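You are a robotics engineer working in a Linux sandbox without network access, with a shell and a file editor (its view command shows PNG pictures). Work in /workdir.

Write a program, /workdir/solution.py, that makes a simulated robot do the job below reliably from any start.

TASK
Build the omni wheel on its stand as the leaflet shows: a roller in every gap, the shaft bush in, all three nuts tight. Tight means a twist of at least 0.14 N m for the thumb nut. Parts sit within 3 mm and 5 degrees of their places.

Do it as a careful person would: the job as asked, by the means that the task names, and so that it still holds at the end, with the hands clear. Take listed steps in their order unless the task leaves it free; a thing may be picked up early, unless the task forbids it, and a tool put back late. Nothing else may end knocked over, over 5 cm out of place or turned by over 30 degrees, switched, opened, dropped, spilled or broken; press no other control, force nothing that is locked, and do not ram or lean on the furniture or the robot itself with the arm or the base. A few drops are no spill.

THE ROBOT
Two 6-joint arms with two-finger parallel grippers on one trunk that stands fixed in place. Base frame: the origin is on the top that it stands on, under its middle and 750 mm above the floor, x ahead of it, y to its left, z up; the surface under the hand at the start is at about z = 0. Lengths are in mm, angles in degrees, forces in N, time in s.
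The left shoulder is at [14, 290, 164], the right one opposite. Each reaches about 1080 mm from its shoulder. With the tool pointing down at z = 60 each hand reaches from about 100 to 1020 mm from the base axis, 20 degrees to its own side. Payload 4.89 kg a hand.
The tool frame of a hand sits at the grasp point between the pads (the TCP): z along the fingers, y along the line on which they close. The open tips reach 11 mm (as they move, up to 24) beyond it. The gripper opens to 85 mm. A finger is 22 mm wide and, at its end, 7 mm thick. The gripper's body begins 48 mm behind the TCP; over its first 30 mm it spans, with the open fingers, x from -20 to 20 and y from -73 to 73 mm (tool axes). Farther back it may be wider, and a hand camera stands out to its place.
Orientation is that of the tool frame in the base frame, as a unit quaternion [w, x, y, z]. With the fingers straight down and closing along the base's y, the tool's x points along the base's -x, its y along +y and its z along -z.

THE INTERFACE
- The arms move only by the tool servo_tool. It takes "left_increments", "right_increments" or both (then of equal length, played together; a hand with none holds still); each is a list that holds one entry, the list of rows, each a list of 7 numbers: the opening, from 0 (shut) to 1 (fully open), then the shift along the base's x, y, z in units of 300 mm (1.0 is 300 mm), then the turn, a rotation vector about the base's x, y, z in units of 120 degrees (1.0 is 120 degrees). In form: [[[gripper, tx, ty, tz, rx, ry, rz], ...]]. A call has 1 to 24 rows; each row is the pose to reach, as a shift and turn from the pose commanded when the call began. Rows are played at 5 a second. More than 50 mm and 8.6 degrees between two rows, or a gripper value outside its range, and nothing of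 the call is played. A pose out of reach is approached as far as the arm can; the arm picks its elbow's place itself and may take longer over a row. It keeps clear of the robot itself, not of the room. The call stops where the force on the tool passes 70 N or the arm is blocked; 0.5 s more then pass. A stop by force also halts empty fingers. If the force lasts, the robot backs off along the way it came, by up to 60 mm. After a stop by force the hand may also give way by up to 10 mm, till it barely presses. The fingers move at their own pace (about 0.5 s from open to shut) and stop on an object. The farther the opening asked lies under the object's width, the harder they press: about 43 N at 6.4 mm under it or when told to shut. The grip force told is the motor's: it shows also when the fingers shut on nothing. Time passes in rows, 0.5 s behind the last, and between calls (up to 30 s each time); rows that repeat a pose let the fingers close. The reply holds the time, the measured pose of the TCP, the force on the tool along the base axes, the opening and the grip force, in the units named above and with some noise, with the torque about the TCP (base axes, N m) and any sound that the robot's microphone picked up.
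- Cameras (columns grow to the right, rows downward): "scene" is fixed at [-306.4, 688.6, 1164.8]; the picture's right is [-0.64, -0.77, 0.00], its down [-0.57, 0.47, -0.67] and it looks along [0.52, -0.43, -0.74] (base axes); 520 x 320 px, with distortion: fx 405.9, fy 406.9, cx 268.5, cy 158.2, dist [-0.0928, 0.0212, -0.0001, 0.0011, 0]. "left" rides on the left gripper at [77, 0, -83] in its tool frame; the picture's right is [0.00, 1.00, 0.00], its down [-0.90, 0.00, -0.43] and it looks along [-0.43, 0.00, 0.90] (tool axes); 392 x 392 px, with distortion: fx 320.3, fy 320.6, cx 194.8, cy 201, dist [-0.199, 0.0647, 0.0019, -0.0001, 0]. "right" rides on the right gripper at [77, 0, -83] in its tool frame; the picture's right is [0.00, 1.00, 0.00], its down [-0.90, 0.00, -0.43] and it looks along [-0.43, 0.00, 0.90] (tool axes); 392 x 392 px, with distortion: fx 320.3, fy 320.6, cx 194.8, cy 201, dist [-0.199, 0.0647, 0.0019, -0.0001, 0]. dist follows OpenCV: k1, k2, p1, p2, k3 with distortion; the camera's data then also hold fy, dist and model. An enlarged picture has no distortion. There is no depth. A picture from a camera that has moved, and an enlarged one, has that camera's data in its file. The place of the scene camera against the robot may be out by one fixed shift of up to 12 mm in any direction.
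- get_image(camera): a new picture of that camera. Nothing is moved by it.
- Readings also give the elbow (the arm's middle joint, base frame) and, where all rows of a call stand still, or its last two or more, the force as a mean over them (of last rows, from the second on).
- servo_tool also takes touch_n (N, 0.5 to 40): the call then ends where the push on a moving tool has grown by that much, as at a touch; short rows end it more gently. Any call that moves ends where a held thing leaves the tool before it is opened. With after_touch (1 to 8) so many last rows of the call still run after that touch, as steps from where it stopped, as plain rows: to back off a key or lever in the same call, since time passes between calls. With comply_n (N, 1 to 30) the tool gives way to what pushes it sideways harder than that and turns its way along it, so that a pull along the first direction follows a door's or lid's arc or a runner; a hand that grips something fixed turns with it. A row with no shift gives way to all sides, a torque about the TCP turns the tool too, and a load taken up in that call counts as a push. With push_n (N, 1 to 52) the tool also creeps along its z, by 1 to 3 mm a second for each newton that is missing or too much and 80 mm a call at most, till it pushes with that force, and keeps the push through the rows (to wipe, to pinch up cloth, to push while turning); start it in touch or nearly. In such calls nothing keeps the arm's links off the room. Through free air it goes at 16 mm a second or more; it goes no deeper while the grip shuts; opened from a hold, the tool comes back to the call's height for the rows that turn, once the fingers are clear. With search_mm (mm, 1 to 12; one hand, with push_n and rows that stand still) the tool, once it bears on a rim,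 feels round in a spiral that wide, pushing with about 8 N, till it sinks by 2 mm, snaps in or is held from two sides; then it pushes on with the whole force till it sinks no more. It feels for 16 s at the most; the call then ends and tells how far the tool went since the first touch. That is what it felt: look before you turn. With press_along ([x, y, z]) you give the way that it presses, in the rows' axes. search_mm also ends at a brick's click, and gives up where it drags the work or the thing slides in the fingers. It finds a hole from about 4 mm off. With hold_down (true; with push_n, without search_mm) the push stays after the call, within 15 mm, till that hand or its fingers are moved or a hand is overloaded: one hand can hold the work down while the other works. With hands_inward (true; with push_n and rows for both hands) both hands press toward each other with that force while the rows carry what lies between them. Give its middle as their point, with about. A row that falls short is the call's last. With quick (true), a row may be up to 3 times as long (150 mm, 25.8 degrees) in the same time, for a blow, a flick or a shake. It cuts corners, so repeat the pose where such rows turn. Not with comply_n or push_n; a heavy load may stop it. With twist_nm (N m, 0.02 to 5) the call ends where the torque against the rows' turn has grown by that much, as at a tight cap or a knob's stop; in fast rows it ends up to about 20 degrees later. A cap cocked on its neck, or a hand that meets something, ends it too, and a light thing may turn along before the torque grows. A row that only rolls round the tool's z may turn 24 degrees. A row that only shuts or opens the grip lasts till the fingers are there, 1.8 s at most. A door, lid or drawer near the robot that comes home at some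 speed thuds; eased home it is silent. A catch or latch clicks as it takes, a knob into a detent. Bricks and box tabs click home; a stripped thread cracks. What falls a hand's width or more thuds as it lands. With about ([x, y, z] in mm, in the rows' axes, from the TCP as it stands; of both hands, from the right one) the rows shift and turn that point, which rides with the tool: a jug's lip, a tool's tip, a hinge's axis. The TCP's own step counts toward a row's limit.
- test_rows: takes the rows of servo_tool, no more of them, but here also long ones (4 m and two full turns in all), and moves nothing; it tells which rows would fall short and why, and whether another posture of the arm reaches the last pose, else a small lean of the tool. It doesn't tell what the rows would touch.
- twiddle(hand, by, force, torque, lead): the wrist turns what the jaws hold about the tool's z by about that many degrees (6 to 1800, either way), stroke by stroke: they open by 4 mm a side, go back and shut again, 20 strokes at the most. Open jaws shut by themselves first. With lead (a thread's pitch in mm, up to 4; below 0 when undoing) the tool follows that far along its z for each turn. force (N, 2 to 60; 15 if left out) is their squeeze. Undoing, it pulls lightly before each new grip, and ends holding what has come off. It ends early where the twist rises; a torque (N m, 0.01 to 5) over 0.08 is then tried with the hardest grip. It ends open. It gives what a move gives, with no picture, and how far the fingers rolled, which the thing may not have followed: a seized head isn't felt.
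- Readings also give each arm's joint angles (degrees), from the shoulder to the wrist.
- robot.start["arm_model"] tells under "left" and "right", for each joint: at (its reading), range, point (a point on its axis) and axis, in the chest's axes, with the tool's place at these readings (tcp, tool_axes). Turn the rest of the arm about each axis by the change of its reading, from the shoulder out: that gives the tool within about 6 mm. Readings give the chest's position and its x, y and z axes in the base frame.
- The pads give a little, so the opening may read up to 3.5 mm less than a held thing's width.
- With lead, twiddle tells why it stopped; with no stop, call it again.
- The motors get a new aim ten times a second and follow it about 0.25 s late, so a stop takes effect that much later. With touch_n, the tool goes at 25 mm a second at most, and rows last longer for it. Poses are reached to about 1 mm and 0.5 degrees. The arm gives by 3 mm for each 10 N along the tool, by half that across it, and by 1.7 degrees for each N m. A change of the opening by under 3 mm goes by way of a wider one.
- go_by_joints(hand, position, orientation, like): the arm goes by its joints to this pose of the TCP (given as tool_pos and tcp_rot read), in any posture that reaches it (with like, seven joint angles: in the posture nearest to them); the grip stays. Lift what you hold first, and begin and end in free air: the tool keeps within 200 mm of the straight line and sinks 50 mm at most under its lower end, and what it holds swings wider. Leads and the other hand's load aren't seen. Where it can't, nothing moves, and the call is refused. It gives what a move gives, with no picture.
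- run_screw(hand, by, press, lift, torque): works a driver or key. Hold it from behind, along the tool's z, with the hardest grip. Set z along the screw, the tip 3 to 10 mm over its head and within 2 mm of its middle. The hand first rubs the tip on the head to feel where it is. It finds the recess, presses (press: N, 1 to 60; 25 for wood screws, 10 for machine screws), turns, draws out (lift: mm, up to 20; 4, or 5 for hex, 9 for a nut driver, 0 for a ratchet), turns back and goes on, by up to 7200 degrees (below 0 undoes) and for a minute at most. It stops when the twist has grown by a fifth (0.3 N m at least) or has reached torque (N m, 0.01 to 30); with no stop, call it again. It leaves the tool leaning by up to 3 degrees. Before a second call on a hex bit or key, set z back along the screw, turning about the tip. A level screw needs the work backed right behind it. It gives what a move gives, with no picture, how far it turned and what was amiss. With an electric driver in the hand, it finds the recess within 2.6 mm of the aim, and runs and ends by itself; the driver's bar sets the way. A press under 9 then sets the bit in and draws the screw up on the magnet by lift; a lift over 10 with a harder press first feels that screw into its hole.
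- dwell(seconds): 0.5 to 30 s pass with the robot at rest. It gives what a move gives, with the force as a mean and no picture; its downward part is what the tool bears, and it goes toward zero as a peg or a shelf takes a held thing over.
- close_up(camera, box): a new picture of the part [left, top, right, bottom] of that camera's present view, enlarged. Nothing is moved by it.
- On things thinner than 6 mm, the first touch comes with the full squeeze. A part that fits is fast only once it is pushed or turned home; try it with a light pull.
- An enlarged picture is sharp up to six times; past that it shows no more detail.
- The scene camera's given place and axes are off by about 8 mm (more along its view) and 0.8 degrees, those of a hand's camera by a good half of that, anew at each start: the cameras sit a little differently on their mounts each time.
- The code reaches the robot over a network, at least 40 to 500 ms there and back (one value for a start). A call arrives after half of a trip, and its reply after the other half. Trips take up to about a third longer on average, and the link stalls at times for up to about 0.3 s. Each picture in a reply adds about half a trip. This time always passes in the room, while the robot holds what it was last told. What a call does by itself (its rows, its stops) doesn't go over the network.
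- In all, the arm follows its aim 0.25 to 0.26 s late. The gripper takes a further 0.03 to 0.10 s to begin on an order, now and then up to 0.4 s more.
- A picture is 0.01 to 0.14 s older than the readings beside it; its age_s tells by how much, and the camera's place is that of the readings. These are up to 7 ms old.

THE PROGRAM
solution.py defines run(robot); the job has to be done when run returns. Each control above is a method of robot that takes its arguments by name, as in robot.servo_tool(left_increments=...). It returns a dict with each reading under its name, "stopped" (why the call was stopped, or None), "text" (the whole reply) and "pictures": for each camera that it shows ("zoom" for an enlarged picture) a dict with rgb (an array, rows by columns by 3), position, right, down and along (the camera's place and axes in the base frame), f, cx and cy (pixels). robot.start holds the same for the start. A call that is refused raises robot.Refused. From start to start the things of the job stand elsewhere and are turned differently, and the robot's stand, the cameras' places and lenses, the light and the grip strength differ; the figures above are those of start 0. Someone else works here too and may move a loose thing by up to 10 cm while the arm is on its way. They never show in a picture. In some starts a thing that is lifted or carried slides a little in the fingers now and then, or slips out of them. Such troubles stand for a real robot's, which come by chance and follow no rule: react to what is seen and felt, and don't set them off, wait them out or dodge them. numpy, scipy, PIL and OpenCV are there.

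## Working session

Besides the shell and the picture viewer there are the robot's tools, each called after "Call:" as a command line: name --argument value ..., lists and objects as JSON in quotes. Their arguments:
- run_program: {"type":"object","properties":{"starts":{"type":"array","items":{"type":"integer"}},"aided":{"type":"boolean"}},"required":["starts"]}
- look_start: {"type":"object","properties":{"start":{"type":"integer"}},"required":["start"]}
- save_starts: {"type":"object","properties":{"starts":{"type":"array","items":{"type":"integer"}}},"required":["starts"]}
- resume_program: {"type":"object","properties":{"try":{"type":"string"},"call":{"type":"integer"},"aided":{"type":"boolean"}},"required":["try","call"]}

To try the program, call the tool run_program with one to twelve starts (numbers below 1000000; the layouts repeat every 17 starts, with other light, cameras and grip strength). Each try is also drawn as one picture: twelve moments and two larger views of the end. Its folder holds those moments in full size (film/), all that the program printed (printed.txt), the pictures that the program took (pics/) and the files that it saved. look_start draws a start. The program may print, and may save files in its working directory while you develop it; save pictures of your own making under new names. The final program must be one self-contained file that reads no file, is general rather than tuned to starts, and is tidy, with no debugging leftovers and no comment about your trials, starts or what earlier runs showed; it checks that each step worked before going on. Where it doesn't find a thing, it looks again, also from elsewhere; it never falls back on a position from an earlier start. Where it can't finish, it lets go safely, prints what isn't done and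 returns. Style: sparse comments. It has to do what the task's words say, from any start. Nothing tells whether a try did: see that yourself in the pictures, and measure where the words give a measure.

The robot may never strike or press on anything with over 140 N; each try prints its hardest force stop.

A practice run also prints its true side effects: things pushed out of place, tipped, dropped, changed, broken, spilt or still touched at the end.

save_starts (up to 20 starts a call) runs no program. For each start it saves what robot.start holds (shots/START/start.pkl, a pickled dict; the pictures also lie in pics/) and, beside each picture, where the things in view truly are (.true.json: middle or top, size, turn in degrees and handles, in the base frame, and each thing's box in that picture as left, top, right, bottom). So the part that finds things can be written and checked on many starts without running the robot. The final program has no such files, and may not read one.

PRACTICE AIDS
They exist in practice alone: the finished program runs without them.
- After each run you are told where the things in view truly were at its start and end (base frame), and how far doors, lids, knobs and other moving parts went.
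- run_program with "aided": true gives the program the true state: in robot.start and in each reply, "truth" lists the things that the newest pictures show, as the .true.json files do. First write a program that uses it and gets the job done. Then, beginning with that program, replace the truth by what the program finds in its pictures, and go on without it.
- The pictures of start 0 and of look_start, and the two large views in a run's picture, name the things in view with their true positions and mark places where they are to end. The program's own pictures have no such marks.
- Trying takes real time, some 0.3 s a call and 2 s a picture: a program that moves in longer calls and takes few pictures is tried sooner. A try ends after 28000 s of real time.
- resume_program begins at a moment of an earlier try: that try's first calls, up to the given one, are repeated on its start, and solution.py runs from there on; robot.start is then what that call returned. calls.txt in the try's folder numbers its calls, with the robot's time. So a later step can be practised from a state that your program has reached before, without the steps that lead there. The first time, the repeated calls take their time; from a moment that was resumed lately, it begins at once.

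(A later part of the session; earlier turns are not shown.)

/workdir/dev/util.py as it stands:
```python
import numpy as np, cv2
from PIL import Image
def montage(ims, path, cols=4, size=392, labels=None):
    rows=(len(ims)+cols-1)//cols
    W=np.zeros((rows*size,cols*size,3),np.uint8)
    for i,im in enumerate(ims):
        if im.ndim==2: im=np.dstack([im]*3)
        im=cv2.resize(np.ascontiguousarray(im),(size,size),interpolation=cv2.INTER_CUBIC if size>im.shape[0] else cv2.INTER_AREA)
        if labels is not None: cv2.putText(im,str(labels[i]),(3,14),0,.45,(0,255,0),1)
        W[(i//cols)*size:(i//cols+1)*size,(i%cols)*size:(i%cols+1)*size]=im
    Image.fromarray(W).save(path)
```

```bash
cd /workdir/dev; cat src/a_geometry.py src/d_table.py; cat devhooks.py
```

```text
"""Builds the omni wheel: blue carrier, rollers, grey cover, orange carrier, rollers, white cover, bush, nuts.

Lengths are in mm and angles in degrees; poses are 4 x 4 matrices in the base frame.
"""
import contextlib
import functools
import itertools

import cv2
import numpy as np
from numpy.linalg import inv, norm
from scipy import ndimage
from scipy.spatial.transform import Rotation

UP = np.array([0.0, 0.0, 1.0])


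class Failed(Exception):
    """A step cannot be finished."""


    """An attempt went wrong and can be repeated."""


# ---------------------------------------------------------------- geometry

def frame(place=(0, 0, 0), turn=(0, 0, 0)):
    pose = np.eye(4)
    pose[:3, :3] = cv2.Rodrigues(np.radians(np.array(turn, float)))[0]
    pose[:3, 3] = place
    return pose


def spin(angle):
    return frame(turn=(0, 0, angle))


def rise(height):
    return frame((0, 0, height))


def at(pose, points):
    return np.asarray(points, float) @ pose[:3, :3].T + pose[:3, 3]


def turn_of(pose):
    return Rotation.from_matrix(pose[:3, :3]).as_rotvec(degrees=True)


def unit(vectors):
    return vectors / np.maximum(norm(vectors, axis=-1, keepdims=True), 1e-9)


def angle_between(a, b):
    return np.degrees(np.arctan2(norm(np.cross(a, b)), np.dot(a, b)))


def swing(a, b):
    """The shortest turn that takes direction a to direction b."""
    return unit(np.cross(a, b) + [1e-9, 0, 0]) * angle_between(a, b)


def nudged(pose, shift=(0, 0, 0), turn=(0, 0, 0)):
    """The pose shifted, and turned about its own origin, along the base axes."""
    result = frame(turn=turn) @ pose
    result[:3, 3] = pose[:3, 3] + shift
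    return result


def distance(a, b):
    return norm(a[:3, 3] - b[:3, 3])


def tilt_of(pose):
    return angle_between(pose[:3, 2], UP)


def heading_of(vector):
    return np.degrees(np.arctan2(vector[1], vector[0]))


def levelled(pose):
    return frame(pose[:3, 3]) @ spin(heading_of(pose[:3, 0]))


def wrapped(angle, period=360):
    return (angle + period / 2) % period - period / 2


def lattice(*axes):
    return np.stack(np.meshgrid(*axes, indexing='ij'), -1).astype(float)


def box_depth(points, low, high):
    depth = np.minimum(points - low, high - points)
    return np.minimum(np.minimum(depth[..., 0], depth[..., 1]), depth[..., 2])


def line(a, b, count):
    """Edge samples, each a point and a tangent."""
    along = np.subtract(b, a, dtype=float)
    points = a + np.outer((np.arange(count) + 0.5) / count, along)
    return np.hstack([points, np.tile(unit(along), (count, 1))])


def ring(centre, radius, count, start=0, end=360):
    angle = np.radians(start + (np.arange(count) + 0.5) / count * (end - start))
    cos, sin = np.cos(angle), np.sin(angle)
    return np.hstack([centre + radius * np.stack([cos, sin, 0 * cos], 1), np.stack([-sin, cos, 0 * cos], 1)])


def carried(pose, edges):
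    return np.hstack([at(pose, edges[:, :3]), edges[:, 3:] @ pose[:3, :3].T])


def repeated(edges, times):
    edges = np.vstack(edges)
    return np.vstack([carried(spin(360 * k / times), edges) for k in range(times)])


def flanks(meridian, eye, centre=(0, 0, 0)):
    """The two outlines of a surface that is swept by turning a meridian (in the x-z plane) about z."""
    sight = eye - centre
    half = np.degrees(np.arccos(min(1, meridian[:, 0].mean() / max(norm(sight[:2]), 1e-6))))
    return np.vstack([carried(frame(centre, (0, 0, heading_of(sight) + side * half)), meridian) for side in (1, -1)])


# ---------------------------------------------------------------- what stands on the table

class Item:
    """A part, its pose if that is known, and the place where it last was."""

    def __init__(self, shape, pose):
        self.shape, self.pose = shape, pose
        self.place = None if pose is None else pose[:3, 3]


def box_points(low, high, pitch):
    """Points on the faces of a box."""
    points = lattice(*[np.linspace(a, b, int(np.ceil((b - a) / pitch)) + 1) for a, b in zip(low, high)]).reshape(-1, 3)
    return points[box_depth(points, np.array(low), np.array(high)) < 1e-6]


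@functools.cache
def hand_points(width):
    """Points in the tool frame on the fingers, and on the rest of the hand."""
    pad, back, links = finger_boxes(width)
    fingers = np.vstack([box_points(*pad, 3.8), box_points(*back, 4.5)])
    rest = np.vstack([box_points(*links, 10), box_points((-20, 0, -100), (20, 73, -48), 13),
                      box_points((-54, 0, -118), (92, 18, -84), 13), box_points((-36, 0, -200), (36, 38, -100), 18)])
    return [np.vstack([half, half * (1, -1, 1)]) for half in (fingers, rest)]


class Table:
    """The loose parts, the wheel so far, and a map of how high things stand."""
    CELL, TALL = 2.0, 270.0
    GRID = lattice(np.arange(-100, 780, CELL), np.arange(-740, 740, CELL), [0])[:, :, 0]

    def __init__(self):
        self.loose, self.built = [], []
        self.floor = np.zeros(self.GRID.shape[:2], np.float32)
        self.clutter = self.floor.copy()
        self.refresh()

    def cells(self, points):
        index = np.rint((points[..., :2] - self.GRID[0, 0, :2]) / self.CELL).astype(int)
        return tuple(np.moveaxis(np.clip(index, 0, np.array(self.floor.shape) - 1), -1, 0))

    @classmethod
    def disc(cls, radius):
        size = 2 * round(radius / cls.CELL) + 1
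        return cv2.getStructuringElement(cv2.MORPH_ELLIPSE, (size, size))

    def chart(self, views):
        """Notes the boards, the rails on the right one, and how high all else may reach."""
        seen, wooden = 0, 0
        for view in views:
            shown = view.shows(self.GRID[::2, ::2] + 8 * UP).repeat(2, 0).repeat(2, 1)
            seen, wooden = seen + shown, wooden + shown * (wood(*view.tint(view.sample(self.GRID + 8 * UP))) - 0.5)
        self.floor[:] = 0
        for side in (1, -1):
            board = self.find_board(wooden / np.maximum(seen, 1), side)
            board, _ = fit(nearest_views(views, board[:, 3]), BOARD, board, 5, (9, 9, 0.01, 0.01, 0.01, 5))
            local = at(inv(board), self.GRID) * (1, 1, 0)
            self.floor[BOARD.depth(local - UP) > 0] = 8
            for x0, x1, y0, y1, height in BOARD.rails if side < 0 else ():
                self.floor[box_depth(local, np.array([x0, y0, -9]), np.array([x1, y1, 9])) > -1] = 8 + height
        off_boards = cv2.dilate(self.floor, self.disc(4)) == 0
        self.clutter[:] = self.TALL * (off_boards & (self.GRID[..., 0] > 150))
        self.carve(views)
        self.refresh()

    def carve(self, views):
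        """Lowers the clutter to the height from which some picture shows bare table behind it."""
        masks = []
        for view in views:
            r, g, b = view.tint(view.image)
            printed = cv2.morphologyEx(g, cv2.MORPH_BLACKHAT, np.ones((7, 7))) > 0.09 * g
            bare = ((neutral(r, g, b) > 0.7) & (g > 0.42) & ~printed).astype(np.uint8)
            for finger in np.split(hand_points(round(view.width))[0], 2):
                cv2.fillConvexPoly(bare, cv2.convexHull(view.project(at(view.tool, finger)).astype(np.int32)), 0)
            patches, _ = ndimage.label(ndimage.binary_erosion(bare, iterations=2))
            masks.append(((np.bincount(patches.flat)[patches] > 0.04 * patches.size) & (patches > 0)).astype(np.uint8))
        heights, hidden = 0, True
        for height in np.arange(0, self.TALL, 15):
            for view, mask in zip(views, masks):
                hidden = hidden & (view.sample(self.GRID[::2, ::2] + height * UP, mask) == 0)
            heights = heights + 15 * hidden
        self.clutter[:] = np.minimum(self.clutter, heights.repeat(2, 0).repeat(2, 1))

    def find_board(self, wooden, side):
        steps = np.arange(-220, 221, self.CELL)
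        found = []
        for yaw in range(-30, 31, 2):
            inside = (BOARD.size - np.abs(at(spin(-yaw), lattice(steps, steps, [0])[:, :, 0])))[..., :2].min(2)
            scores = cv2.filter2D(wooden, -1, np.sign(inside) * (np.abs(inside) < 14)) * (side * self.GRID[..., 1] > 0)
            found.append((scores.max(), frame(self.GRID.reshape(-1, 3)[scores.argmax()] + 8 * UP) @ spin(yaw)))
        return max(found, key=lambda find: find[0])[1]

    def refresh(self, without=None):
        """Draws the height maps anew, leaving one item out."""
        heights, covered = self.floor.copy(), np.zeros(self.floor.shape, np.uint8)
        placed = [item for item in self.loose + self.built if item.pose is not None]
        self.mapped = [item for item in placed if item is not without]
        for item in placed:
            points = at(item.pose, item.shape.skin)
            covered[self.cells(points)] = 1
            if item is not without:
                np.maximum.at(heights, self.cells(points), points[:, 2])
        self.clutter[cv2.dilate(covered, self.disc(6)) > 0] = 0
        broad = cv2.morphologyEx(self.clutter, cv2.MORPH_OPEN, self.disc(14)) > 0
        self.heights = np.maximum(heights, self.clutter * broad)
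        # The pale leaflet shows only by its drawings, so narrow gaps in the clutter are closed.
        joined = cv2.morphologyEx(self.clutter * broad, cv2.MORPH_CLOSE, np.ones((1, 61)))
        self.padded = cv2.dilate(np.maximum(self.heights, joined), self.disc(6))

    def clearance(self, tool, width):
        """How far the hand could sink from here before it came too near something."""
        return min(self.finger_room(tool, width), self.above(at(tool, hand_points(round(width))[1]), self.padded) - 2)

    def finger_room(self, tool, width):
        return self.above(at(tool, hand_points(round(width))[0]), self.heights)

    def headroom(self, tool, width, load=np.empty((0, 3))):
        """Like clearance, with more room to the sides and with the points of a load."""
        fingers, rest = hand_points(round(width))
        return self.above(at(tool, np.vstack([fingers[::3], rest, load])), self.padded)

    def above(self, points, heights):
        return (points[:, 2] - heights[self.cells(points)]).min()

    def hides(self, target, eye):
        return self.above(target + np.outer(np.arange(14, 200, 3), unit(eye - target)), self.heights) < 0

    def overlap(self, shape, pose):
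        """How much of a part in this pose would lie inside other things."""
        points = at(pose, shape.skin[::17])
        inside = np.zeros(len(points), bool)
        for other, other_pose in self.around(pose[:3, 3], shape.radius):
            inside |= other.depth(at(inv(other_pose), points)) > -1
        return inside.mean() + 0.2 * (self.heights[self.cells(points)] > 110).mean()

    def around(self, place, reach):
        """The shapes and poses of the mapped items within reach of a place."""
        return [(item.shape, item.pose) for item in self.mapped
                if norm(item.pose[:3, 3] - place) < reach + item.shape.radius]

    def room(self, height):
        """For each cell, the distance to the nearest thing that is higher than this."""
        return ndimage.distance_transform_edt(self.heights <= height) * self.CELL

    def free_spots(self):
        """Empty places on the boards, each with the room round it."""
        room = ndimage.distance_transform_edt(self.heights == 8)[::10, ::10] * self.CELL
        return [(self.GRID[10 * i, 10 * j] + 8 * UP, room[i, j]) for i, j in np.argwhere(room > 30)]



# ---- dev hooks
import pickle, time as _time, base64, traceback, builtins
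np.set_printoptions(precision=2, suppress=True, linewidth=200)
_LOG = open('log.txt', 'w'); _N = [0]; _T = [0, None]; _T0 = _time.time()
def log(*a): builtins.print(f'[{_N[0]} {_T[0]:.0f}s]', *a, file=_LOG, flush=True)
def print(*a): log('PRINT', *a); builtins.print(*a)
def desc(T): return 'None' if T is None else f"{T[:3,3].round(2)} tilt {tilt_of(T):.1f} ax {heading_of(T[:3,2]):.0f} yaw {heading_of(T[:3,0]):.1f}"
class _Spy:
    def __init__(s, r): s.__dict__['r'] = r
    def __getattr__(s, k):
        f = getattr(s.r, k)
        if k in ('start', 'Refused'): return f
        def g(**kw):
            rep = f(**kw); _N[0] += 1; _T[0] = rep.get('time', _T[0]); _T[1] = rep
            extra = [l for l in rep['text'].split('\n') if not l.startswith(('left_', 'right_', 'time', 'chest', 'left joints', 'right joints', 'taken')) and 'times; it has' not in l and 'every row is in reach' not in l]
            h = 'left' if 'left_increments' in kw or kw.get('hand') == 'left' else 'right'
            if extra or rep['stopped']: log('      <', k, {a: b for a, b in kw.items() if 'incr' not in a}, ' | '.join(extra)[:400 if k == 'twiddle' else 110], '| STOP' if rep['stopped'] else '', rep.get(h + '_tool_pos', ''), rep.get(h + '_ft_force', ''), rep.get(h + '_width', ''))
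            return rep
        return g
_photo = Arm.photograph; _vinit = View.__init__
def _vi(s, picture, camera, width): _vinit(s, picture, camera, width); s.raw = picture
View.__init__ = _vi
def _ph(s, target=None, radius=None):
    v = _photo(s, target, radius); v.n = _N[0]
    with open('views.pkl', 'ab') as f:
        pic = dict(v.raw); pic['rgb'] = cv2.imencode('.png', np.asarray(pic['rgb']))[1]
        pickle.dump(dict(n=_N[0], hand=s.side, pic=pic, width=s.width, error=s.error, white=s.white, target=target, shift=s.camera_shift, pose=s.pose), f)
    return v
Arm.photograph = _ph
_fit = fit
def fit(views, shape, guess, *a, **k):
    pose, score = _fit(views, shape, guess, *a, **k)
    who = traceback.extract_stack(limit=2)[0].name
    if who not in ('spot', 'recognise', 'chart', 'nut_height'):
        log('  fit', who, shape.name, [v.n for v in views], desc(pose), 'd', (pose - guess)[:3, 3], turn_of(pose @ inv(guess)).round(1), f'score {score:.2f}')
        with open('fits.pkl', 'ab') as f: pickle.dump((who, shape.name, [v.n for v in views], guess, pose, score, [(s.name, p) for s, p in k.get('others', ())]), f)
    return pose, score
def _wrap(cls, name, before=None, after=None):
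    f = getattr(cls, name)
    def g(*a, **k):
        if before: before(*a, **k)
        r = f(*a, **k)
        if after: after(r, *a, **k)
        return r
    setattr(cls, name, g)
def _examined(r, s, shape, place, spread, *a):
    log('  examine', r[2].side, shape.name, place.round(1), spread, _V, '->', desc(r[0]), f'score {r[1]:.2f}')
    with open('fits.pkl', 'ab') as f: pickle.dump(('examine', shape.name, list(_V), frame(place), r[0], r[1], [(q.name, p) for q, p in s.table.around(place, shape.radius + spread)]), f)
_V = []
def _surveyed(r, *a): _V[:] = [v.n for v in r]
_wrap(Scout, 'survey', after=_surveyed)
_wrap(Scout, 'examine', after=_examined)
_wrap(Scout, 'spot', after=lambda r, s, shape, views, area: log('  spot', shape.name, [v.n for v in views][:2], [p[:3, 3].round().tolist() for p in r[:3]]) if len(s.table.loose) + len(s.table.built) > 20 else None)
_wrap(Job, 'stroke', after=lambda r, s, arm, nut, hold, a, b, o, tw: log(f'  stroke {hold:.0f} {tw:.2f} -> {r:.0f}', arm.width, arm.force, arm.torque[2]))
_wrap(Job, 'nut_height', after=lambda r, *a: log(f'  nut height {r:.2f}'))
_wrap(Job, 'shove', before=lambda *a: log('  SHOVE'))
_wrap(Scout, 'look_round', before=lambda *a: log('  LOOK ROUND'))
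_wrap(Scout, 'calibrate', after=lambda r, s, arm, g: log('calibrate', arm.side, desc(r), arm.error[:3, 3], turn_of(arm.error), arm.tool_shift))
_wrap(Scout, 'map_table', after=lambda r, s, st: [log('  map', i.shape.name, desc(i.pose)) for i in s.table.loose])
_wrap(Job, 'plan', after=lambda r, s, arm, item, seat: log('  plan NONE') if r is None else log('  plan', 'seat' if r[1] is seat else 'REST ' + desc(r[1]), 'pick', arm.angles(item.pose @ r[0].tool).round(), 'put', arm.angles(r[2]).round(), r[0].tool[:3, 3]))
_wrap(Arm, 'grip', after=lambda r, s, o, rows=3: rows == 1 or log(f'  grip {o:.1f} -> {s.width}', s.pose[:3, 3], 'err', (s.pose - s.aim)[:3, 3], 'F', s.force))
_SH = {s.name: s for s in (STAND, BLUE, GREY, ORANGE, WHITE, ROLLER, BUSH, NUT)}
def _dump(job, item, step):
    shape = item.shape
    log('=== STEP', len(job.table.built), shape.name, f'real {_time.time() - _T0:.0f}')
    items = lambda L: [dict(vars(i), shape=i.shape.name) for i in L]
    st = dict(arms=[{k: v for k, v in vars(a).items() if k not in ('robot', 'table')} for a in job.arms], stand=job.scout.stand, loose=items(job.table.loose), built=items(job.table.built), floor=job.table.floor, clutter=job.table.clutter, n=_N[0])
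    import zlib; open(f'state{len(job.table.built)}.z', 'wb').write(zlib.compress(pickle.dumps(st)))
_wrap(Job, 'persist', before=_dump)
def _restore(job, blob):
    import zlib; st = pickle.loads(zlib.decompress(base64.b64decode(blob)))
    for a, d in zip(job.arms, st['arms']): vars(a).update(d)
    def items(L):
        out = []
        for d in L: i = Item(None, None); vars(i).update(d); i.shape = _SH[d['shape']]; out.append(i)
        return out
    job.scout.stand = st['stand']; t = job.table; t.loose, t.built, t.floor, t.clutter = items(st['loose']), items(st['built']), st['floor'], st['clutter']; t.refresh(); _N[0] = st['n']
_BLOB = None
_begin = Scout.begin; _build = Job.build
def _b(job):
    if _BLOB is None: return _build(job)
    _restore(job, _BLOB); Scout.begin = lambda s: None
    return _build(job)
Job.build = _b
_run = run
def run(robot):
    try: _run(_Spy(robot))
    except Exception: log(traceback.format_exc()); builtins.print(traceback.format_exc()[-100:])
    log('END', f'real {_time.time() - _T0:.0f}')
```

```bash
cd /workdir/runs; for s in 35 48; do echo "#### $s"; awk '/=== STEP 18/{p=1} p' 019_start$s/log.txt | grep -E "STEP|plan|PRINT|examine|SHOVE" | cut -c1-220 | head -40; done
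```

```text
#### 35
[550 742s] === STEP 18 nut real 820
[556 747s]   examine right nut [448.8 -69.2   6. ] 10 [553, 556] -> [450.13 -70.12   7.1 ] tilt 0.9 ax 98 yaw -0.3 score 0.88
[557 747s]   plan seat pick [ 0. -0. 23.] put [ 0. -0. 30.] [-0.    0.   22.82]
[640 895s] === STEP 19 nut real 1194
[646 901s]   examine right nut [ 305.2 -522.9    7.2] 10 [643, 646] -> [ 306.69 -522.76    7.66] tilt 1.4 ax -156 yaw -60.1 score 0.86
[647 901s]   plan seat pick [  0.  -0. -51.] put [ 0. -0. 45.] [ 0.   -0.   22.82]
[728 1050s] === STEP 20 nut real 1434
[734 1055s]   examine right nut [ 228.6 -157.2    3.2] 10 [731, 734] -> [ 230.21 -157.1     9.46] tilt 89.1 ax 93 yaw 28.6 score 0.84
[735 1055s]   plan REST [ 280.  -220.    20.1] tilt 90.0 ax 36 yaw 35.5 pick [ 0. -0. 93.] put [ 0. -0. 36.] [-17.82   0.     1.5 ]
[755 1078s]   examine right nut [ 280.  -220.    20.1] 10 [752, 755] -> [ 279.6  -220.34   18.12] tilt 89.6 ax 36 yaw 40.8 score 0.80
[756 1078s]   plan REST [ 280.  -220.    20.1] tilt 90.0 ax 76 yaw 75.5 pick [ 0. -0. 36.] put [ 0. -0. 76.] [-17.82   0.    -1.  ]
[776 1100s]   examine right nut [ 280.  -220.    20.1] 10 [773, 776] -> [ 280.33 -219.86   17.86] tilt 89.3 ax 76 yaw 15.6 score 0.82
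[777 1100s]   plan REST [ 280.  -220.    20.1] tilt 90.0 ax 36 yaw 35.5 pick [ 0.  0. 76.] put [ 0. -0. 36.] [-17.82   0.    -1.  ]
[797 1123s]   examine right nut [ 280.  -220.    20.1] 10 [794, 797] -> [ 279.96 -220.61   17.66] tilt 89.3 ax 35 yaw -7.7 score 0.80
[798 1123s]   plan REST [ 280.  -220.    20.1] tilt 90.0 ax 76 yaw 75.5 pick [ 0. -0. 35.] put [ 0. -0. 76.] [-17.82   0.    -1.  ]
[818 1146s]   examine right nut [ 280.  -220.    20.1] 10 [815, 818] -> [ 279.79 -220.7    17.92] tilt 89.5 ax 76 yaw 2.4 score 0.83
[819 1146s]   plan REST [ 280.  -220.    20.1] tilt 90.0 ax 36 yaw 35.5 pick [ 0.  0. 76.] put [ 0. -0. 36.] [-17.82   0.    -1.  ]
[839 1168s]   examine right nut [ 280.  -220.    20.1] 10 [836, 839] -> [ 279.75 -220.19   18.34] tilt 89.4 ax 35 yaw 35.7 score 0.79
[840 1168s]   plan REST [ 280.  -220.    20.1] tilt 90.0 ax 76 yaw 75.5 pick [ 0. -0. 35.] put [ 0. -0. 76.] [-17.82   0.    -1.  ]
[860 1191s]   examine right nut [ 280.  -220.    20.1] 10 [857, 860] -> [ 280.12 -219.93   17.66] tilt 89.5 ax 75 yaw 2.8 score 0.83
[861 1191s]   plan REST [ 280.  -220.    20.1] tilt 90.0 ax 36 yaw 35.5 pick [ 0. -0. 75.] put [ 0. -0. 36.] [-17.82   0.    -1.  ]
[881 1214s]   examine right nut [ 280.  -220.    20.1] 10 [878, 881] -> [ 279.79 -219.86   17.54] tilt 89.0 ax 35 yaw 49.2 score 0.77
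[882 1214s]   plan REST [ 280.  -220.    20.1] tilt 90.0 ax 76 yaw 75.5 pick [ 0. -0. 35.] put [ 0. -0. 76.] [-17.82   0.    -1.  ]
[902 1236s]   examine right nut [ 280.  -220.    20.1] 10 [899, 902] -> [ 280.15 -220.06   17.55] tilt 89.2 ax 75 yaw 15.4 score 0.83
[903 1236s]   plan REST [ 280.  -220.    20.1] tilt 90.0 ax 36 yaw 35.5 pick [ 0. -0. 75.] put [ 0. -0. 36.] [-17.82   0.    -1.  ]
[917 1255s] PRINT Not finished: the nut lies where it cannot be gripped. Still to do: nut.
#### 48
[573 727s] === STEP 18 nut real 840
[579 733s]   examine right nut [ 328.9 -518.9    7.5] 10 [576, 579] -> [ 329.26 -518.46    7.99] tilt 0.6 ax -82 yaw 0.0 score 0.87
[580 733s]   plan seat pick [  0.  -0. -52.] put [ 0. -0. 30.] [-0.   -0.   22.82]
[663 873s] === STEP 19 nut real 1131
[669 881s]   examine right nut [ 239.  -294.4   14.3] 10 [666, 669] -> [ 239.41 -292.46   -1.12] tilt 42.6 ax -90 yaw -90.2 score 0.42
[675 888s]   examine right nut [ 239.  -294.4   20. ] 45 [672, 675] -> [ 239.63 -293.8    16.18] tilt 1.2 ax -48 yaw -0.2 score 0.75
[681 895s]   examine right nut [ 239.6 -293.8   16.2] 10 [678, 681] -> [ 239.97 -294.15   15.37] tilt 2.0 ax -150 yaw 179.7 score 0.84
[682 895s]   plan REST [ 280.  -220.    17.5] tilt 0.0 ax 0 yaw 0.0 pick [-0. 15.  0.] put [-4. 14. 15.] [-5.34  3.08 22.01]
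[702 917s]   examine right nut [ 280.  -220.    17.5] 10 [699, 702] -> [ 279.49 -220.23   15.32] tilt 3.0 ax 118 yaw 59.2 score 0.82
[703 917s]   plan seat pick [-3. -1. 13.] put [ 0. -0. 45.] [ 0.    0.   22.82]
[779 1051s] === STEP 20 nut real 1362
[785 1055s]   examine right nut [ 241.2 -161.     3.4] 10 [782, 785] -> [ 241.77 -161.79    9.07] tilt 86.9 ax 93 yaw 87.9 score 0.85
[786 1055s]   plan REST [ 280.  -220.    20.1] tilt 90.0 ax 35 yaw 35.5 pick [ 3.  0. 93.] put [ 0. -0. 35.] [-17.82   0.     1.5 ]
[806 1078s]   examine right nut [ 280.  -220.    20.1] 10 [803, 806] -> [ 279.4  -220.61   17.57] tilt 88.1 ax 36 yaw 5.0 score 0.79
[807 1078s]   plan REST [ 280.  -220.    20.1] tilt 90.0 ax 75 yaw 75.5 pick [ 0. -0. 36.] put [ 0. -0. 75.] [-17.82   0.    -1.  ]
[827 1100s]   examine right nut [ 280.  -220.    20.1] 10 [824, 827] -> [ 280.72 -220.16   17.25] tilt 87.1 ax 75 yaw 55.3 score 0.79
[828 1100s]   plan REST [ 280.  -220.    20.1] tilt 90.0 ax 35 yaw 35.5 pick [ 3. -1. 75.] put [ 0. -0. 35.] [-17.82   0.    -1.  ]
[848 1121s]   examine right nut [ 280.  -220.    20.1] 10 [845, 848] -> [ 279.52 -220.71   17.75] tilt 88.2 ax 35 yaw -0.6 score 0.79
[849 1121s]   plan REST [ 280.  -220.    20.1] tilt 90.0 ax 75 yaw 75.5 pick [ 0. -0. 35.] put [ 0. -0. 75.] [-17.82   0.    -1.  ]
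[869 1142s]   examine right nut [ 280.  -220.    20.1] 10 [866, 869] -> [ 280.53 -220.69   16.16] tilt 88.2 ax 75 yaw 36.6 score 0.80
[870 1142s]   plan REST [ 280.  -220.    20.1] tilt 90.0 ax 35 yaw 35.5 pick [ 0. -0. 75.] put [ 0. -0. 35.] [-17.82   0.    -1.  ]
[890 1164s]   examine right nut [ 280.  -220.    20.1] 10 [887, 890] -> [ 279.25 -221.43   17.96] tilt 88.0 ax 35 yaw 3.8 score 0.79
[891 1164s]   plan REST [ 280.  -220.    20.1] tilt 90.0 ax 75 yaw 75.5 pick [ 0. -0. 35.] put [ 0. -0. 75.] [-17.82   0.    -1.  ]
[911 1184s]   examine right nut [ 280.  -220.    20.1] 10 [908, 911] -> [ 280.57 -220.01   16.77] tilt 87.2 ax 75 yaw 50.3 score 0.79
[912 1184s]   plan REST [ 280.  -220.    20.1] tilt 90.0 ax 35 yaw 35.5 pick [ 3. -1. 75.] put [ 0. -0. 35.] [-17.82   0.    -1.  ]
[932 1206s]   examine right nut [ 280.  -220.    20.1] 10 [929, 932] -> [ 280.06 -221.42   17.39] tilt 88.0 ax 36 yaw -1.3 score 0.78
[933 1206s]   plan REST [ 280.  -220.    20.1] tilt 90.0 ax 75 yaw 75.5 pick [ 0. -0. 36.] put [ 0. -0. 75.] [-17.82   0.    -1.  ]
[953 1227s]   examine right nut [ 280.  -220.    20.1] 10 [950, 953] -> [ 280.15 -220.57   16.94] tilt 87.4 ax 74 yaw 39.3 score 0.80
[954 1227s]   plan REST [ 280.  -220.    20.1] tilt 90.0 ax 35 yaw 35.5 pick [ 2. -1. 74.] put [ 0. -0. 35.] [-17.82   0.    -1.  ]
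[968 1245s] PRINT Not finished: the nut lies where it cannot be gripped. Still to do: nut.
```

```bash
cd /workdir/dev; cat src/b_shapes.py; cat show.py; cat lib.py
```

```text
# ---------------------------------------------------------------- the parts' shapes and colours

STUD_CIRCLE = 28.0
STUD_TOP = 96.0
FLANGE_TOP = 34.0
ROLLER_CIRCLE = 50.0
ROLLER_SINK = 3.0
STUDS = [at(spin(120 * k), (STUD_CIRCLE, 0, 0)) for k in range(3)]


def ramp(value, low, high):
    return np.clip((value - low) / (high - low), 0, 1)


def blue(r, g, b):
    return ramp(b / r, 1.3, 1.7)


def orange(r, g, b):
    return ramp(r / g, 1.35, 1.55) * ramp(g / b, 1.1, 1.4)


def brass(r, g, b):
    return ramp(g / b, 1.6, 2.0) * ramp(r / g, 1.65, 1.45)


def neutral(r, g, b):
    return ramp(np.abs(np.log(r / b)), 0.4, 0.22)


def pale(r, g, b):
    return neutral(r, g, b) * ramp(g, 0.25, 0.35)


def dark(r, g, b):
    return neutral(r, g, b) * ramp(g, 0.62, 0.45)


def steel(r, g, b):
    return ramp(np.abs(np.log(r / b)), 0.55, 0.3) * ramp(g, 0.22, 0.4)


def wood(r, g, b):
    return ramp(np.log(r / b), 0.2, 0.3)


def lying(step, span=360, tilt=90):
    return [spin(yaw) @ frame(turn=(0, tilt, 0)) for yaw in np.arange(0, span, step)]


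def all_ways(step, span=180):
    turns = []
    for tilt in np.arange(0, span + 1, step):
        count = max(1, round(360 * np.sin(np.radians(tilt)) / step))
        turns += lying(360 / count, tilt=tilt)
    return turns


class Shape:
    """A rigid part.

    edges: samples of its sharp edges; spots: points that show its colour; radius: its reach from its origin;
    grain: the mm a pixel at which it is searched for; rests: its resting attitudes, each with the origin's height;
    attitudes: all attitudes in which it may be met; alike: the turns that leave it the same;
    marks: small features that tell near-symmetric poses apart.
    """
    marks = None

    def outline(self, eye):
        return self.edges

    def skin(self):
        """Points that cover the surface."""
        steps = np.arange(-self.radius, self.radius, 1.2)
        points = lattice(steps, steps, steps[np.abs(steps) < 64]).reshape(-1, 3)
        return points[np.abs(self.depth(points) - 0.5) < 0.7]

    def lowest(self, pose):
        return at(pose, self.skin)[:, 2].min()


class Holes(Shape):
    def __init__(self, part, edges):
        self.colour, self.spots, self.depth, self.edges = part.colour, part.spots, part.depth, np.vstack(edges)

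    def outline(self, eye):
        return self.edges if abs(unit(eye)[2]) > 0.65 else self.edges[:0]


class Plate(Shape):
    """Origin in the middle of the top face, x toward a stud hole."""
    radius, grain, width = 62, 1.6, 73.0
    alike = [spin(yaw) for yaw in (0, 120, 240)]

    def __init__(self, name, colour, thickness, first_gap, notched):
        self.name, self.colour, self.thickness, self.first_gap = name, colour, thickness, first_gap
        rim = []
        for z, count in ((0, 6), (-thickness, 3)):
            rim += [line((36.5, -15, z), (36.5, 15, z), count), ring((0, 0, z), 60, count, 16.5, 43.5)]
            end = 46 if notched and z == 0 else 57
            rim += [line((37.5, y, z), (end, y, z), count // 2 + 1) for y in (16.1, -16.1)]
        if notched:
            for side in (1, -1):
                rim.append(line((47.5, side * 22.7, 0), (52.5, side * 22.7, 0), 1))
                rim += [line((x, side * 17, 0), (x, side * 22, 0), 1) for x in (46.6, 53.6)]
        self.spots = ring((0, 0, 0), 20, 8)[:, :3]
        self.marks = Holes(self, [ring(stud, 3.6, 10) for stud in STUDS])
        self.edges = np.vstack([carried(spin(first_gap), repeated(rim, 6)), ring((0, 0, 0), 14.05, 24),
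                                self.marks.edges])
        self.level = [spin(yaw) for yaw in range(0, 120, 4)]
        self.rests = [(self.level, thickness)]
        self.attitudes = self.level + [tilt @ spin(yaw) for tilt in all_ways(15, 45)[1:] for yaw in range(0, 120, 6)]

    def depth(self, points):
        x, y, z = np.moveaxis(points, -1, 0)
        radius = np.hypot(x, y)
        angle = np.radians(wrapped(np.degrees(np.arctan2(y, x)) - self.first_gap, 60))
        beside_gap = np.maximum(36.5 - radius * np.cos(angle), radius * np.abs(np.sin(angle)) - 16.1)
        return np.minimum.reduce([60 - radius, radius - 14.05, beside_gap, -z, z + self.thickness])


class Round(Shape):
    """A turned part with its origin in the middle of its axis z. Sections are (z0, r0, z1, r1), rings (z, r)."""
    alike = [spin(yaw) for yaw in range(0, 360, 15)]

    def __init__(self, name, colour, grain, width, sections, rings, spots, rests, attitudes):
        self.name, self.colour, self.grain, self.width = name, colour, grain, width
        self.spots, self.rests, self.attitudes = np.array(spots, float), rests, attitudes
        self.profile = np.array(sections, float).reshape(-1, 2)
        self.half = self.profile[-1, 0]
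        self.radius = norm(self.profile, axis=1).max()
        pitch = 2.4 * grain
        self.edges = np.vstack([ring((0, 0, z), r, max(10, round(2 * np.pi * r / pitch))) for z, r in rings])
        self.meridian = np.vstack([line((r0, 0, z0), (r1, 0, z1), max(1, round((z1 - z0) / pitch)))
                                   for z0, r0, z1, r1 in sections])

    def outline(self, eye):
        return np.vstack([self.edges, flanks(self.meridian, eye)])

    def depth(self, points):
        x, y, z = np.moveaxis(points, -1, 0)
        return np.minimum(np.interp(z, *self.profile.T) - np.hypot(x, y), self.half - np.abs(z))


class Stand(Shape):
    """Origin in the middle of the flange's top, x toward a stud."""
    name, radius, grain = 'stand', 100, 2.2
    colour = staticmethod(dark)

    def __init__(self):
        self.base = 12 - FLANGE_TOP
        self.edges = np.vstack([repeated([line((65, -62, self.base), (65, 62, self.base), 14)], 4),
                                ring((0, 0, 0), 35, 48)])
        self.stud = line((2.9, 0, 3), (2.9, 0, 46), 9)
        self.spots = ring((0, 0, self.base), 75, 4)[:, :3]
        self.attitudes = [spin(yaw) for yaw in range(0, 90, 3)]
        self.rests = [(self.attitudes, FLANGE_TOP)]

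    def outline(self, eye):
        return np.vstack([self.edges] + [flanks(self.stud, eye, centre) for centre in STUDS])

    def depth(self, points):
        x, y, z = np.moveaxis(points, -1, 0)
        base = box_depth(points, np.array([-65, -65, -FLANGE_TOP]), np.array([65, 65, self.base]))
        flange = np.minimum(35 - np.hypot(x, y), 3 - np.abs(z + 3))
        from_stud = np.minimum.reduce([np.hypot(x - sx, y - sy) for sx, sy, _ in STUDS])
        return np.maximum.reduce([base, flange, np.minimum(2.9 - from_stud, STUD_TOP - FLANGE_TOP - z)])


class Board(Shape):
    """One of the two kit boards; origin in the middle of the top face."""
    colour = staticmethod(wood)
    size = np.array([150, 155, 0])
    rails = [(x - 2, x + 2, -148, 148, 16) for x in (-14.5, 24.5, 70.5, 109.5)]

    def __init__(self):
        x, y, _ = self.size
        self.edges = repeated([line((x, -y, 0), (x, y, 0), 40), line((-x, y, 0), (x, y, 0), 40)], 2)
        self.spots = lattice([-110, -60, 48], [-100, -30, 30, 100], [0]).reshape(-1, 3)

    def depth(self, points):
        return box_depth(points, -self.size - 8 * UP, self.size)


STAND, BOARD = Stand(), Board()
BLUE = Plate('blue carrier', blue, 16, 30, True)
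GREY = Plate('grey cover', pale, 10, 30, False)
ORANGE = Plate('orange carrier', orange, 16, 0, True)
WHITE = Plate('white cover', pale, 10, 0, False)
UPRIGHT, INVERTED = frame(), frame(turn=(180, 0, 0))
ROLLER = Round('roller', dark, 1.0, 24.0,
               sections=[(-22, 2.5, -15, 2.5), (-15, 10, -9, 11.3), (-9, 11.3, -3, 11.95), (-3, 11.95, 3, 11.95),
                         (3, 11.95, 9, 11.3), (9, 11.3, 15, 10), (15, 2.5, 22, 2.5)],
               rings=[(-22, 2.3), (-15, 10), (15, 10), (22, 2.3)],
               spots=lattice([-5, 5], [-5, 5], [-9, 9]).reshape(-1, 3),
               rests=[(lying(10, 180), 14)], attitudes=all_ways(15, 90))
ROLLER.alike = Round.alike + [INVERTED @ turn for turn in Round.alike]
BUSH = Round('bush', steel, 1.1, 32.0,
             sections=[(-31, 13.65, 19, 13.65), (19, 16, 31, 16)],
             rings=[(-30, 13.65), (19, 16), (30.8, 15.9), (31, 4), (-31, 4)],
             spots=np.vstack([ring((0, 0, z), 9, 4)[:, :3] for z in (-18, 4, 25)]),
             rests=[([rise(-30), rise(-30) @ INVERTED], 61), (lying(10, tilt=87), 15)], attitudes=all_ways(15))
BUSH.marks = Holes(BUSH, [ring((0, 0, z), 4, 32) for z in (31, -31)])
NUT = Round('nut', brass, 0.7, 20.0,
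            sections=[(-7.5, 7, -3.5, 7), (-3.5, 10, 7.5, 10)],
            rings=[(-7.3, 6.9), (-3.1, 10.1), (6.9, 10), (7.5, 9.4), (7.5, 3.9), (-7.5, 3.7)],
            spots=ring((0, 0, 2), 6.5, 6)[:, :3],
            rests=[([UPRIGHT] + lying(30), 8)], attitudes=all_ways(18))


"""show.py RUN n1 n2 ... : overlay of the last fit that used each view"""
from lib import *
import sys
run=sys.argv[1]; a=sys.argv[2:]; raw='raw' in a; a=[int(x) for x in a if x!='raw']
V=load(run); F=fits(run); ims=[];lab=[]
for n in a:
    v=V[n]; f=[f for f in F if n in f[2] and f[4] is not None]; im=v.rgb.copy(); l=str(n)
    if f:
        f=max(f,key=lambda f:f[5]); o=[(SH[s],p) for s,p in f[6]]; l+=f' {f[0]} {agreement(v,SH[f[1]],f[4],o):.2f}'
        if not raw: im=overlay(v,SH[f[1]],f[4],im,others=o)
    ims.append(im); lab.append(l)
montage(ims,'/tmp/s.png',min(4,len(ims)),330 if len(ims)>3 else 392,lab)
import glob,os
_d=os.path.dirname(os.path.abspath(__file__))
for _f in sorted(glob.glob(_d+'/src/*.py')): exec(compile(open(_f).read(),_f,'exec'))
import pickle,time
from util import *
np.set_printoptions(precision=2,suppress=True,linewidth=200)
class Cam:
    def __init__(s): s.error=np.eye(4); s.camera_shift=np.zeros(3); s.white=np.array([180.,180,180])
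def overlay(v,shape,pose,im=None,col=(0,255,0),others=()):
    im=np.clip(v.image,0,255).astype('u1').copy() if im is None else im
    P,_,w=seen_edges(shape,pose,v.eye,others); P=P[v.shows(P)]
    for u in v.project(P): cv2.circle(im,tuple((u*8).astype(int).tolist()),6,col,-1,cv2.LINE_AA,3)
    return im
def desc(T): return f"{T[:3,3].round(2)} tilt {tilt_of(T):.1f} ax {heading_of(T[:3,2]):.0f} yaw {heading_of(T[:3,0]):.1f}"
def load(run):
    out={}
    with open(f'{_d}/../runs/{run}/views.pkl','rb') as f:
        while True:
            try: r=pickle.load(f)
            except EOFError: break
            r['pic']['rgb']=cv2.imdecode(r['pic']['rgb'],1); c=Cam(); c.error=r['error']; c.white=r['white']; c.camera_shift=r.get('shift',np.zeros(3))
            v=View(r['pic'],c,r['width']); v.r=r; v.n=r['n']; v.rgb=r['pic']['rgb']; out[r['n']]=v
    return out
def ov(r):
    L,T=pickle.load(open(f'/tmp/ov{r}.pkl','rb')); O=[]
    for pic,e,w,s,wd in L:
        c=Cam(); c.error,c.white,c.camera_shift=e,w,s; v=View(pic,c,wd); v.rgb=pic['rgb']; O.append(v)
    return O,T
SH={s.name:s for s in (STAND,BLUE,GREY,ORANGE,WHITE,ROLLER,BUSH,NUT)}
def fits(run):
    out=[]
    with open(f'{_d}/../runs/{run}/fits.pkl','rb') as f:
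        while True:
            try: out.append(pickle.load(f))
            except EOFError: return out
import zlib
def state(run,k):
    """table and calibrated overview views of a run"""
    st=pickle.loads(zlib.decompress(open(f'{_d}/../runs/{run}/state{k}.z','rb').read())); t=Table()
    def items(L):
        out=[]
        for d in L: i=Item(None,None); vars(i).update(d); i.shape=SH[d['shape']]; out.append(i)
        return out
    t.loose,t.built,t.floor,t.clutter=items(st['loose']),items(st['built']),st['floor'],st['clutter']; t.refresh()
    V=load(run)
    for v in V.values():
        a=st['arms'][v.r['hand']=='right']; v.camera.error,v.camera.white,v.camera.camera_shift=a['error'],a['white'],a['camera_shift']
    return t,V,[V[k] for k in sorted(V)[:12]],st
```

```bash
cd /workdir/runs; for s in 40 45; do echo "#### $s"; awk '/=== STEP 18/{p=1} p' 019_start$s/log.txt | grep -E "STEP|plan|PRINT|examine|SHOVE|STOP|grip 11" | grep -v twist_nm | cut -c1-230 | head -48; done
```

```text
#### 40
[732 976s] === STEP 18 nut real 1034
[740 986s]   examine left nut [274.2  55.5   6.9] 10 [737, 740] -> [275.13  55.61   7.44] tilt 2.7 ax -34 yaw 0.9 score 0.85
[741 986s]   plan seat pick [  2.   2. -34.] put [  0.  -0. -45.] [-0.    0.   22.82]
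[744 991s] PRINT nut: it has been moved; trying again
[750 996s]   examine left nut [275.1  55.6   7.4] 10 [747, 750] -> None score 0.00
[756 1001s]   examine left nut [275.1  55.6  20. ] 45 [753, 756] -> [229.89  27.95  70.72] tilt 35.2 ax 69 yaw 89.7 score 0.02
[805 1068s]   examine right nut [287.   -7.4  34. ] 50 [802, 805] -> [241.99   2.72 120.66] tilt 51.6 ax 85 yaw 91.0 score 0.03
[811 1075s]   examine right nut [287.5 -92.2  34. ] 50 [808, 811] -> None score 0.00
[817 1082s]   examine right nut [372.4 -91.7  34. ] 50 [814, 817] -> [426.94 -41.09   9.52] tilt 103.3 ax 62 yaw -101.4 score 0.58
[823 1092s]   examine right nut [426.9 -41.1   9.5] 10 [820, 823] -> [428.55 -40.11   7.11] tilt 3.6 ax -152 yaw -150.2 score 0.79
[823 1092s]   plan NONE
[826 1097s] PRINT nut: the arm was held up; trying again
[835 1106s]   examine right nut [428.6 -40.1  20. ] 45 [832, 835] -> [427.47 -40.75  13.32] tilt 62.2 ax -61 yaw -68.4 score 0.34
[841 1115s]   examine right nut [427.5 -40.8  13.3] 10 [838, 841] -> [426.71 -42.14   8.32] tilt 51.4 ax 31 yaw 30.0 score 0.53
[841 1115s]   plan NONE
[850 1124s]   plan NONE
[850 1124s]   SHOVE
[850 1124s] PRINT nut: it can be neither gripped nor pushed; trying again
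[856 1133s]   examine right nut [426.7 -42.1   8.3] 10 [853, 856] -> [426.4  -40.65   9.94] tilt 16.0 ax -7 yaw -1.3 score 0.66
[856 1133s]   plan NONE
[865 1142s]   plan NONE
[865 1142s]   SHOVE
[865 1142s] PRINT nut: it can be neither gripped nor pushed; trying again
[871 1150s]   examine right nut [426.4 -40.6   9.9] 10 [868, 871] -> [427.67 -40.49   7.66] tilt 115.4 ax -0 yaw 179.6 score 0.45
[877 1155s]   examine right nut [426.4 -40.6  20. ] 45 [874, 877] -> [427.55 -40.56   7.65] tilt 2.3 ax -31 yaw -0.2 score 0.76
[883 1166s]   examine right nut [427.6 -40.6   7.6] 10 [880, 883] -> [427.64 -40.27   5.59] tilt 123.7 ax -12 yaw -179.5 score 0.46
[883 1166s]   plan NONE
[892 1176s]   plan NONE
[892 1176s]   SHOVE
[892 1176s] PRINT nut: it can be neither gripped nor pushed; trying again
[898 1183s]   examine right nut [427.6 -40.3   5.6] 10 [895, 898] -> [428.67 -40.22   6.83] tilt 3.8 ax -145 yaw -150.1 score 0.78
[898 1183s]   plan NONE
[907 1192s]   plan NONE
[907 1192s]   SHOVE
[907 1192s] PRINT nut: it can be neither gripped nor pushed; trying again
[916 1201s]   examine right nut [428.7 -40.2  20. ] 45 [913, 916] -> [427.73 -40.74   7.42] tilt 1.3 ax 167 yaw -150.4 score 0.77
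[922 1212s]   examine right nut [427.7 -40.7   7.4] 10 [919, 922] -> [427.84 -39.91  15.64] tilt 55.4 ax -75 yaw -66.9 score 0.45
[922 1212s]   plan NONE
[932 1227s]   plan NONE
[932 1227s]   SHOVE
[932 1227s] PRINT nut: it can be neither gripped nor pushed; trying again
[938 1233s]   examine right nut [427.8 -39.9  15.6] 10 [935, 938] -> [431.87 -40.    16.72] tilt 91.1 ax -177 yaw 18.8 score 0.37
[983 1295s]   examine right nut [371.9  -6.9  34. ] 50 [980, 983] -> [418.46 -29.54  70.68] tilt 34.5 ax -100 yaw -89.9 score 0.02
[989 1303s]   examine right nut [287.   -7.4  34. ] 50 [986, 989] -> [235.27  15.99  81.79] tilt 47.8 ax -87 yaw -90.8 score 0.01
[995 1312s]   examine right nut [287.5 -92.2  34. ] 50 [992, 995] -> None score 0.00
[1001 1318s]   examine right nut [372.4 -91.7  34. ] 50 [998, 1001] -> [426.84 -40.7    8.82] tilt 100.2 ax 59 yaw -121.9 score 0.59
[1007 1329s]   examine right nut [426.8 -40.7   8.8] 10 [1004, 1007] -> [428.58 -40.08   6.86] tilt 4.3 ax -163 yaw -179.6 score 0.74
[1007 1329s]   plan NONE
#### 45
[565 728s] === STEP 18 nut real 809
[571 733s]   examine right nut [ 450.8 -115.6    6.8] 10 [568, 571] -> [ 451.56 -115.15    7.19] tilt 2.2 ax -16 yaw 60.3 score 0.84
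[572 733s]   plan seat pick [ 0. -0. 29.] put [ 0. -0. 30.] [-0.   -0.   22.82]
[578 741s]   grip 11.0 -> 19.8 [ 452.88 -115.     29.65] err [ 0.46  0.22 -0.28] F [-0.4  0.  -0.1]
[659 884s] === STEP 19 nut real 1115
[665 892s]   examine right nut [ 499.8 -415.    14.5] 10 [662, 665] -> [ 501.21 -415.74   15.53] tilt 2.1 ax 133 yaw -0.5 score 0.80
[666 892s]   plan seat pick [  0.  -0. -17.] put [ 0. -0. 45.] [ 0.    0.   22.82]
[672 899s]   grip 11.0 -> 19.2 [ 500.98 -415.9    38.15] err [-0.46 -0.22 -0.13] F [ 1.3 -0.1 -0.1]
[746 1038s] === STEP 20 nut real 1359
[753 1051s]   examine right nut [ 248.6 -409.    15.1] 10 [749, 753] -> [ 249.38 -408.97   15.94] tilt 1.6 ax 142 yaw -179.9 score 0.84
[753 1051s]   plan NONE
[763 1067s]   plan NONE
[763 1067s]   SHOVE
[767 1077s]       < servo_tool {'touch_n': 6} stopped in row 9 (right hand): the force on the tool changed by as much as was asked; the commanded pose now l | STOP [254.2, -401.3, 37.1] [0.4, -0.4, 0.7] 0.2
[774 1085s]   examine right nut [ 249.1 -390.4   20. ] 45 [771, 774] -> [ 248.44 -380.51   15.87] tilt 1.3 ax -131 yaw 0.2 score 0.54
[782 1106s]   examine right nut [ 248.4 -380.5   15.9] 10 [778, 782] -> [ 247.99 -380.73   15.67] tilt 0.9 ax 105 yaw -60.3 score 0.84
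[782 1106s]   plan NONE
[793 1129s]   plan NONE
[793 1129s]   SHOVE
[805 1148s]   examine right nut [ 280.3 -380.4   20. ] 45 [802, 805] -> [ 286.   -382.99   15.52] tilt 0.7 ax 57 yaw 60.0 score 0.85
[811 1154s]   examine right nut [ 286.  -383.    15.5] 10 [808, 811] -> [ 285.95 -383.08   16.71] tilt 1.2 ax 51 yaw -60.1 score 0.85
[859 1154s]   plan seat pick [ 0. -0. 51.] put [ 0. -0. 30.] [-0.    0.   25.32]
[865 1167s]   grip 11.0 -> 10.7 [ 285.88 -383.3    49.95] err [0. 0. 0.] F [ 0.4 -0.1 -0.4]
[867 1170s] PRINT nut: the fingers missed it; trying again
[873 1174s]   examine right nut [ 285.9 -382.8   16.6] 10 [870, 873] -> [ 285.97 -382.69   16.08] tilt 1.2 ax 176 yaw -0.7 score 0.83
[893 1174s]   plan seat pick [  0.  -0. -49.] put [ 0. -0. 30.] [ 0.   -0.   25.32]
[899 1184s]   grip 11.0 -> 10.7 [ 286.18 -383.6    49.45] err [-0.1  0.   0. ] F [-0.2 -0.8  0.2]
[901 1187s] PRINT nut: the fingers missed it; trying again
[907 1191s]   examine right nut [ 286.1 -383.6   16. ] 10 [904, 907] -> [ 286.09 -383.29   15.68] tilt 1.5 ax 66 yaw -0.6 score 0.84
[939 1191s]   plan seat pick [   0.    0. -144.] put [ 0. -0. 30.] [ 0.   -0.   25.32]
[945 1203s]   grip 11.0 -> 11.1 [ 284.48 -383.8    50.35] err [0. 0. 0.] F [0.2 0.7 0.6]
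[947 1205s] PRINT nut: the fingers missed it; trying again
[953 1211s]   examine right nut [ 285.1 -383.3   15.6] 10 [950, 953] -> [ 286.03 -383.08   15.64] tilt 2.5 ax -116 yaw -119.9 score 0.46
[953 1211s]   plan NONE
[962 1219s]   plan NONE
[962 1219s]   SHOVE
[973 1239s]   examine right nut [ 253.8 -382.8   20. ] 45 [970, 973] -> [ 250.55 -385.3    15.91] tilt 2.4 ax -30 yaw -60.0 score 0.82
[979 1248s]   examine right nut [ 250.5 -385.3   15.9] 10 [976, 979] -> [ 250.98 -385.39   16.34] tilt 3.3 ax -50 yaw -60.5 score 0.83
[979 1248s]   plan NONE
[990 1261s]   plan NONE
[990 1261s]   SHOVE
[1002 1281s]   examine right nut [ 282.9 -385.2   20. ] 45 [999, 1002] -> [ 288.3  -388.55   15.8 ] tilt 2.2 ax 139 yaw 120.3 score 0.84
[1008 1287s]   examine right nut [ 288.3 -388.5   15.8] 10 [1005, 1008] -> [ 288.58 -388.71   15.26] tilt 2.0 ax -168 yaw 179.7 score 0.86
[1052 1287s]   plan seat pick [ 0. -0. 42.] put [ 0. -0. 30.] [ 0.    0.   25.32]
[1058 1300s]   grip 11.0 -> 11.1 [ 288.18 -387.8    48.15] err [0. 0. 0.] F [ 0.  -0.2  0.5]
[1060 1302s] PRINT nut: the fingers missed it; trying again
[1066 1306s]   examine right nut [ 288.6 -387.9   15.3] 10 [1063, 1066] -> [ 288.17 -388.3    15.97] tilt 1.0 ax -164 yaw -0.4 score 0.84
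[1074 1306s]   plan seat pick [  0.  -0. -29.] put [ 0. -0. 30.] [ 0.   -0.   25.32]
```

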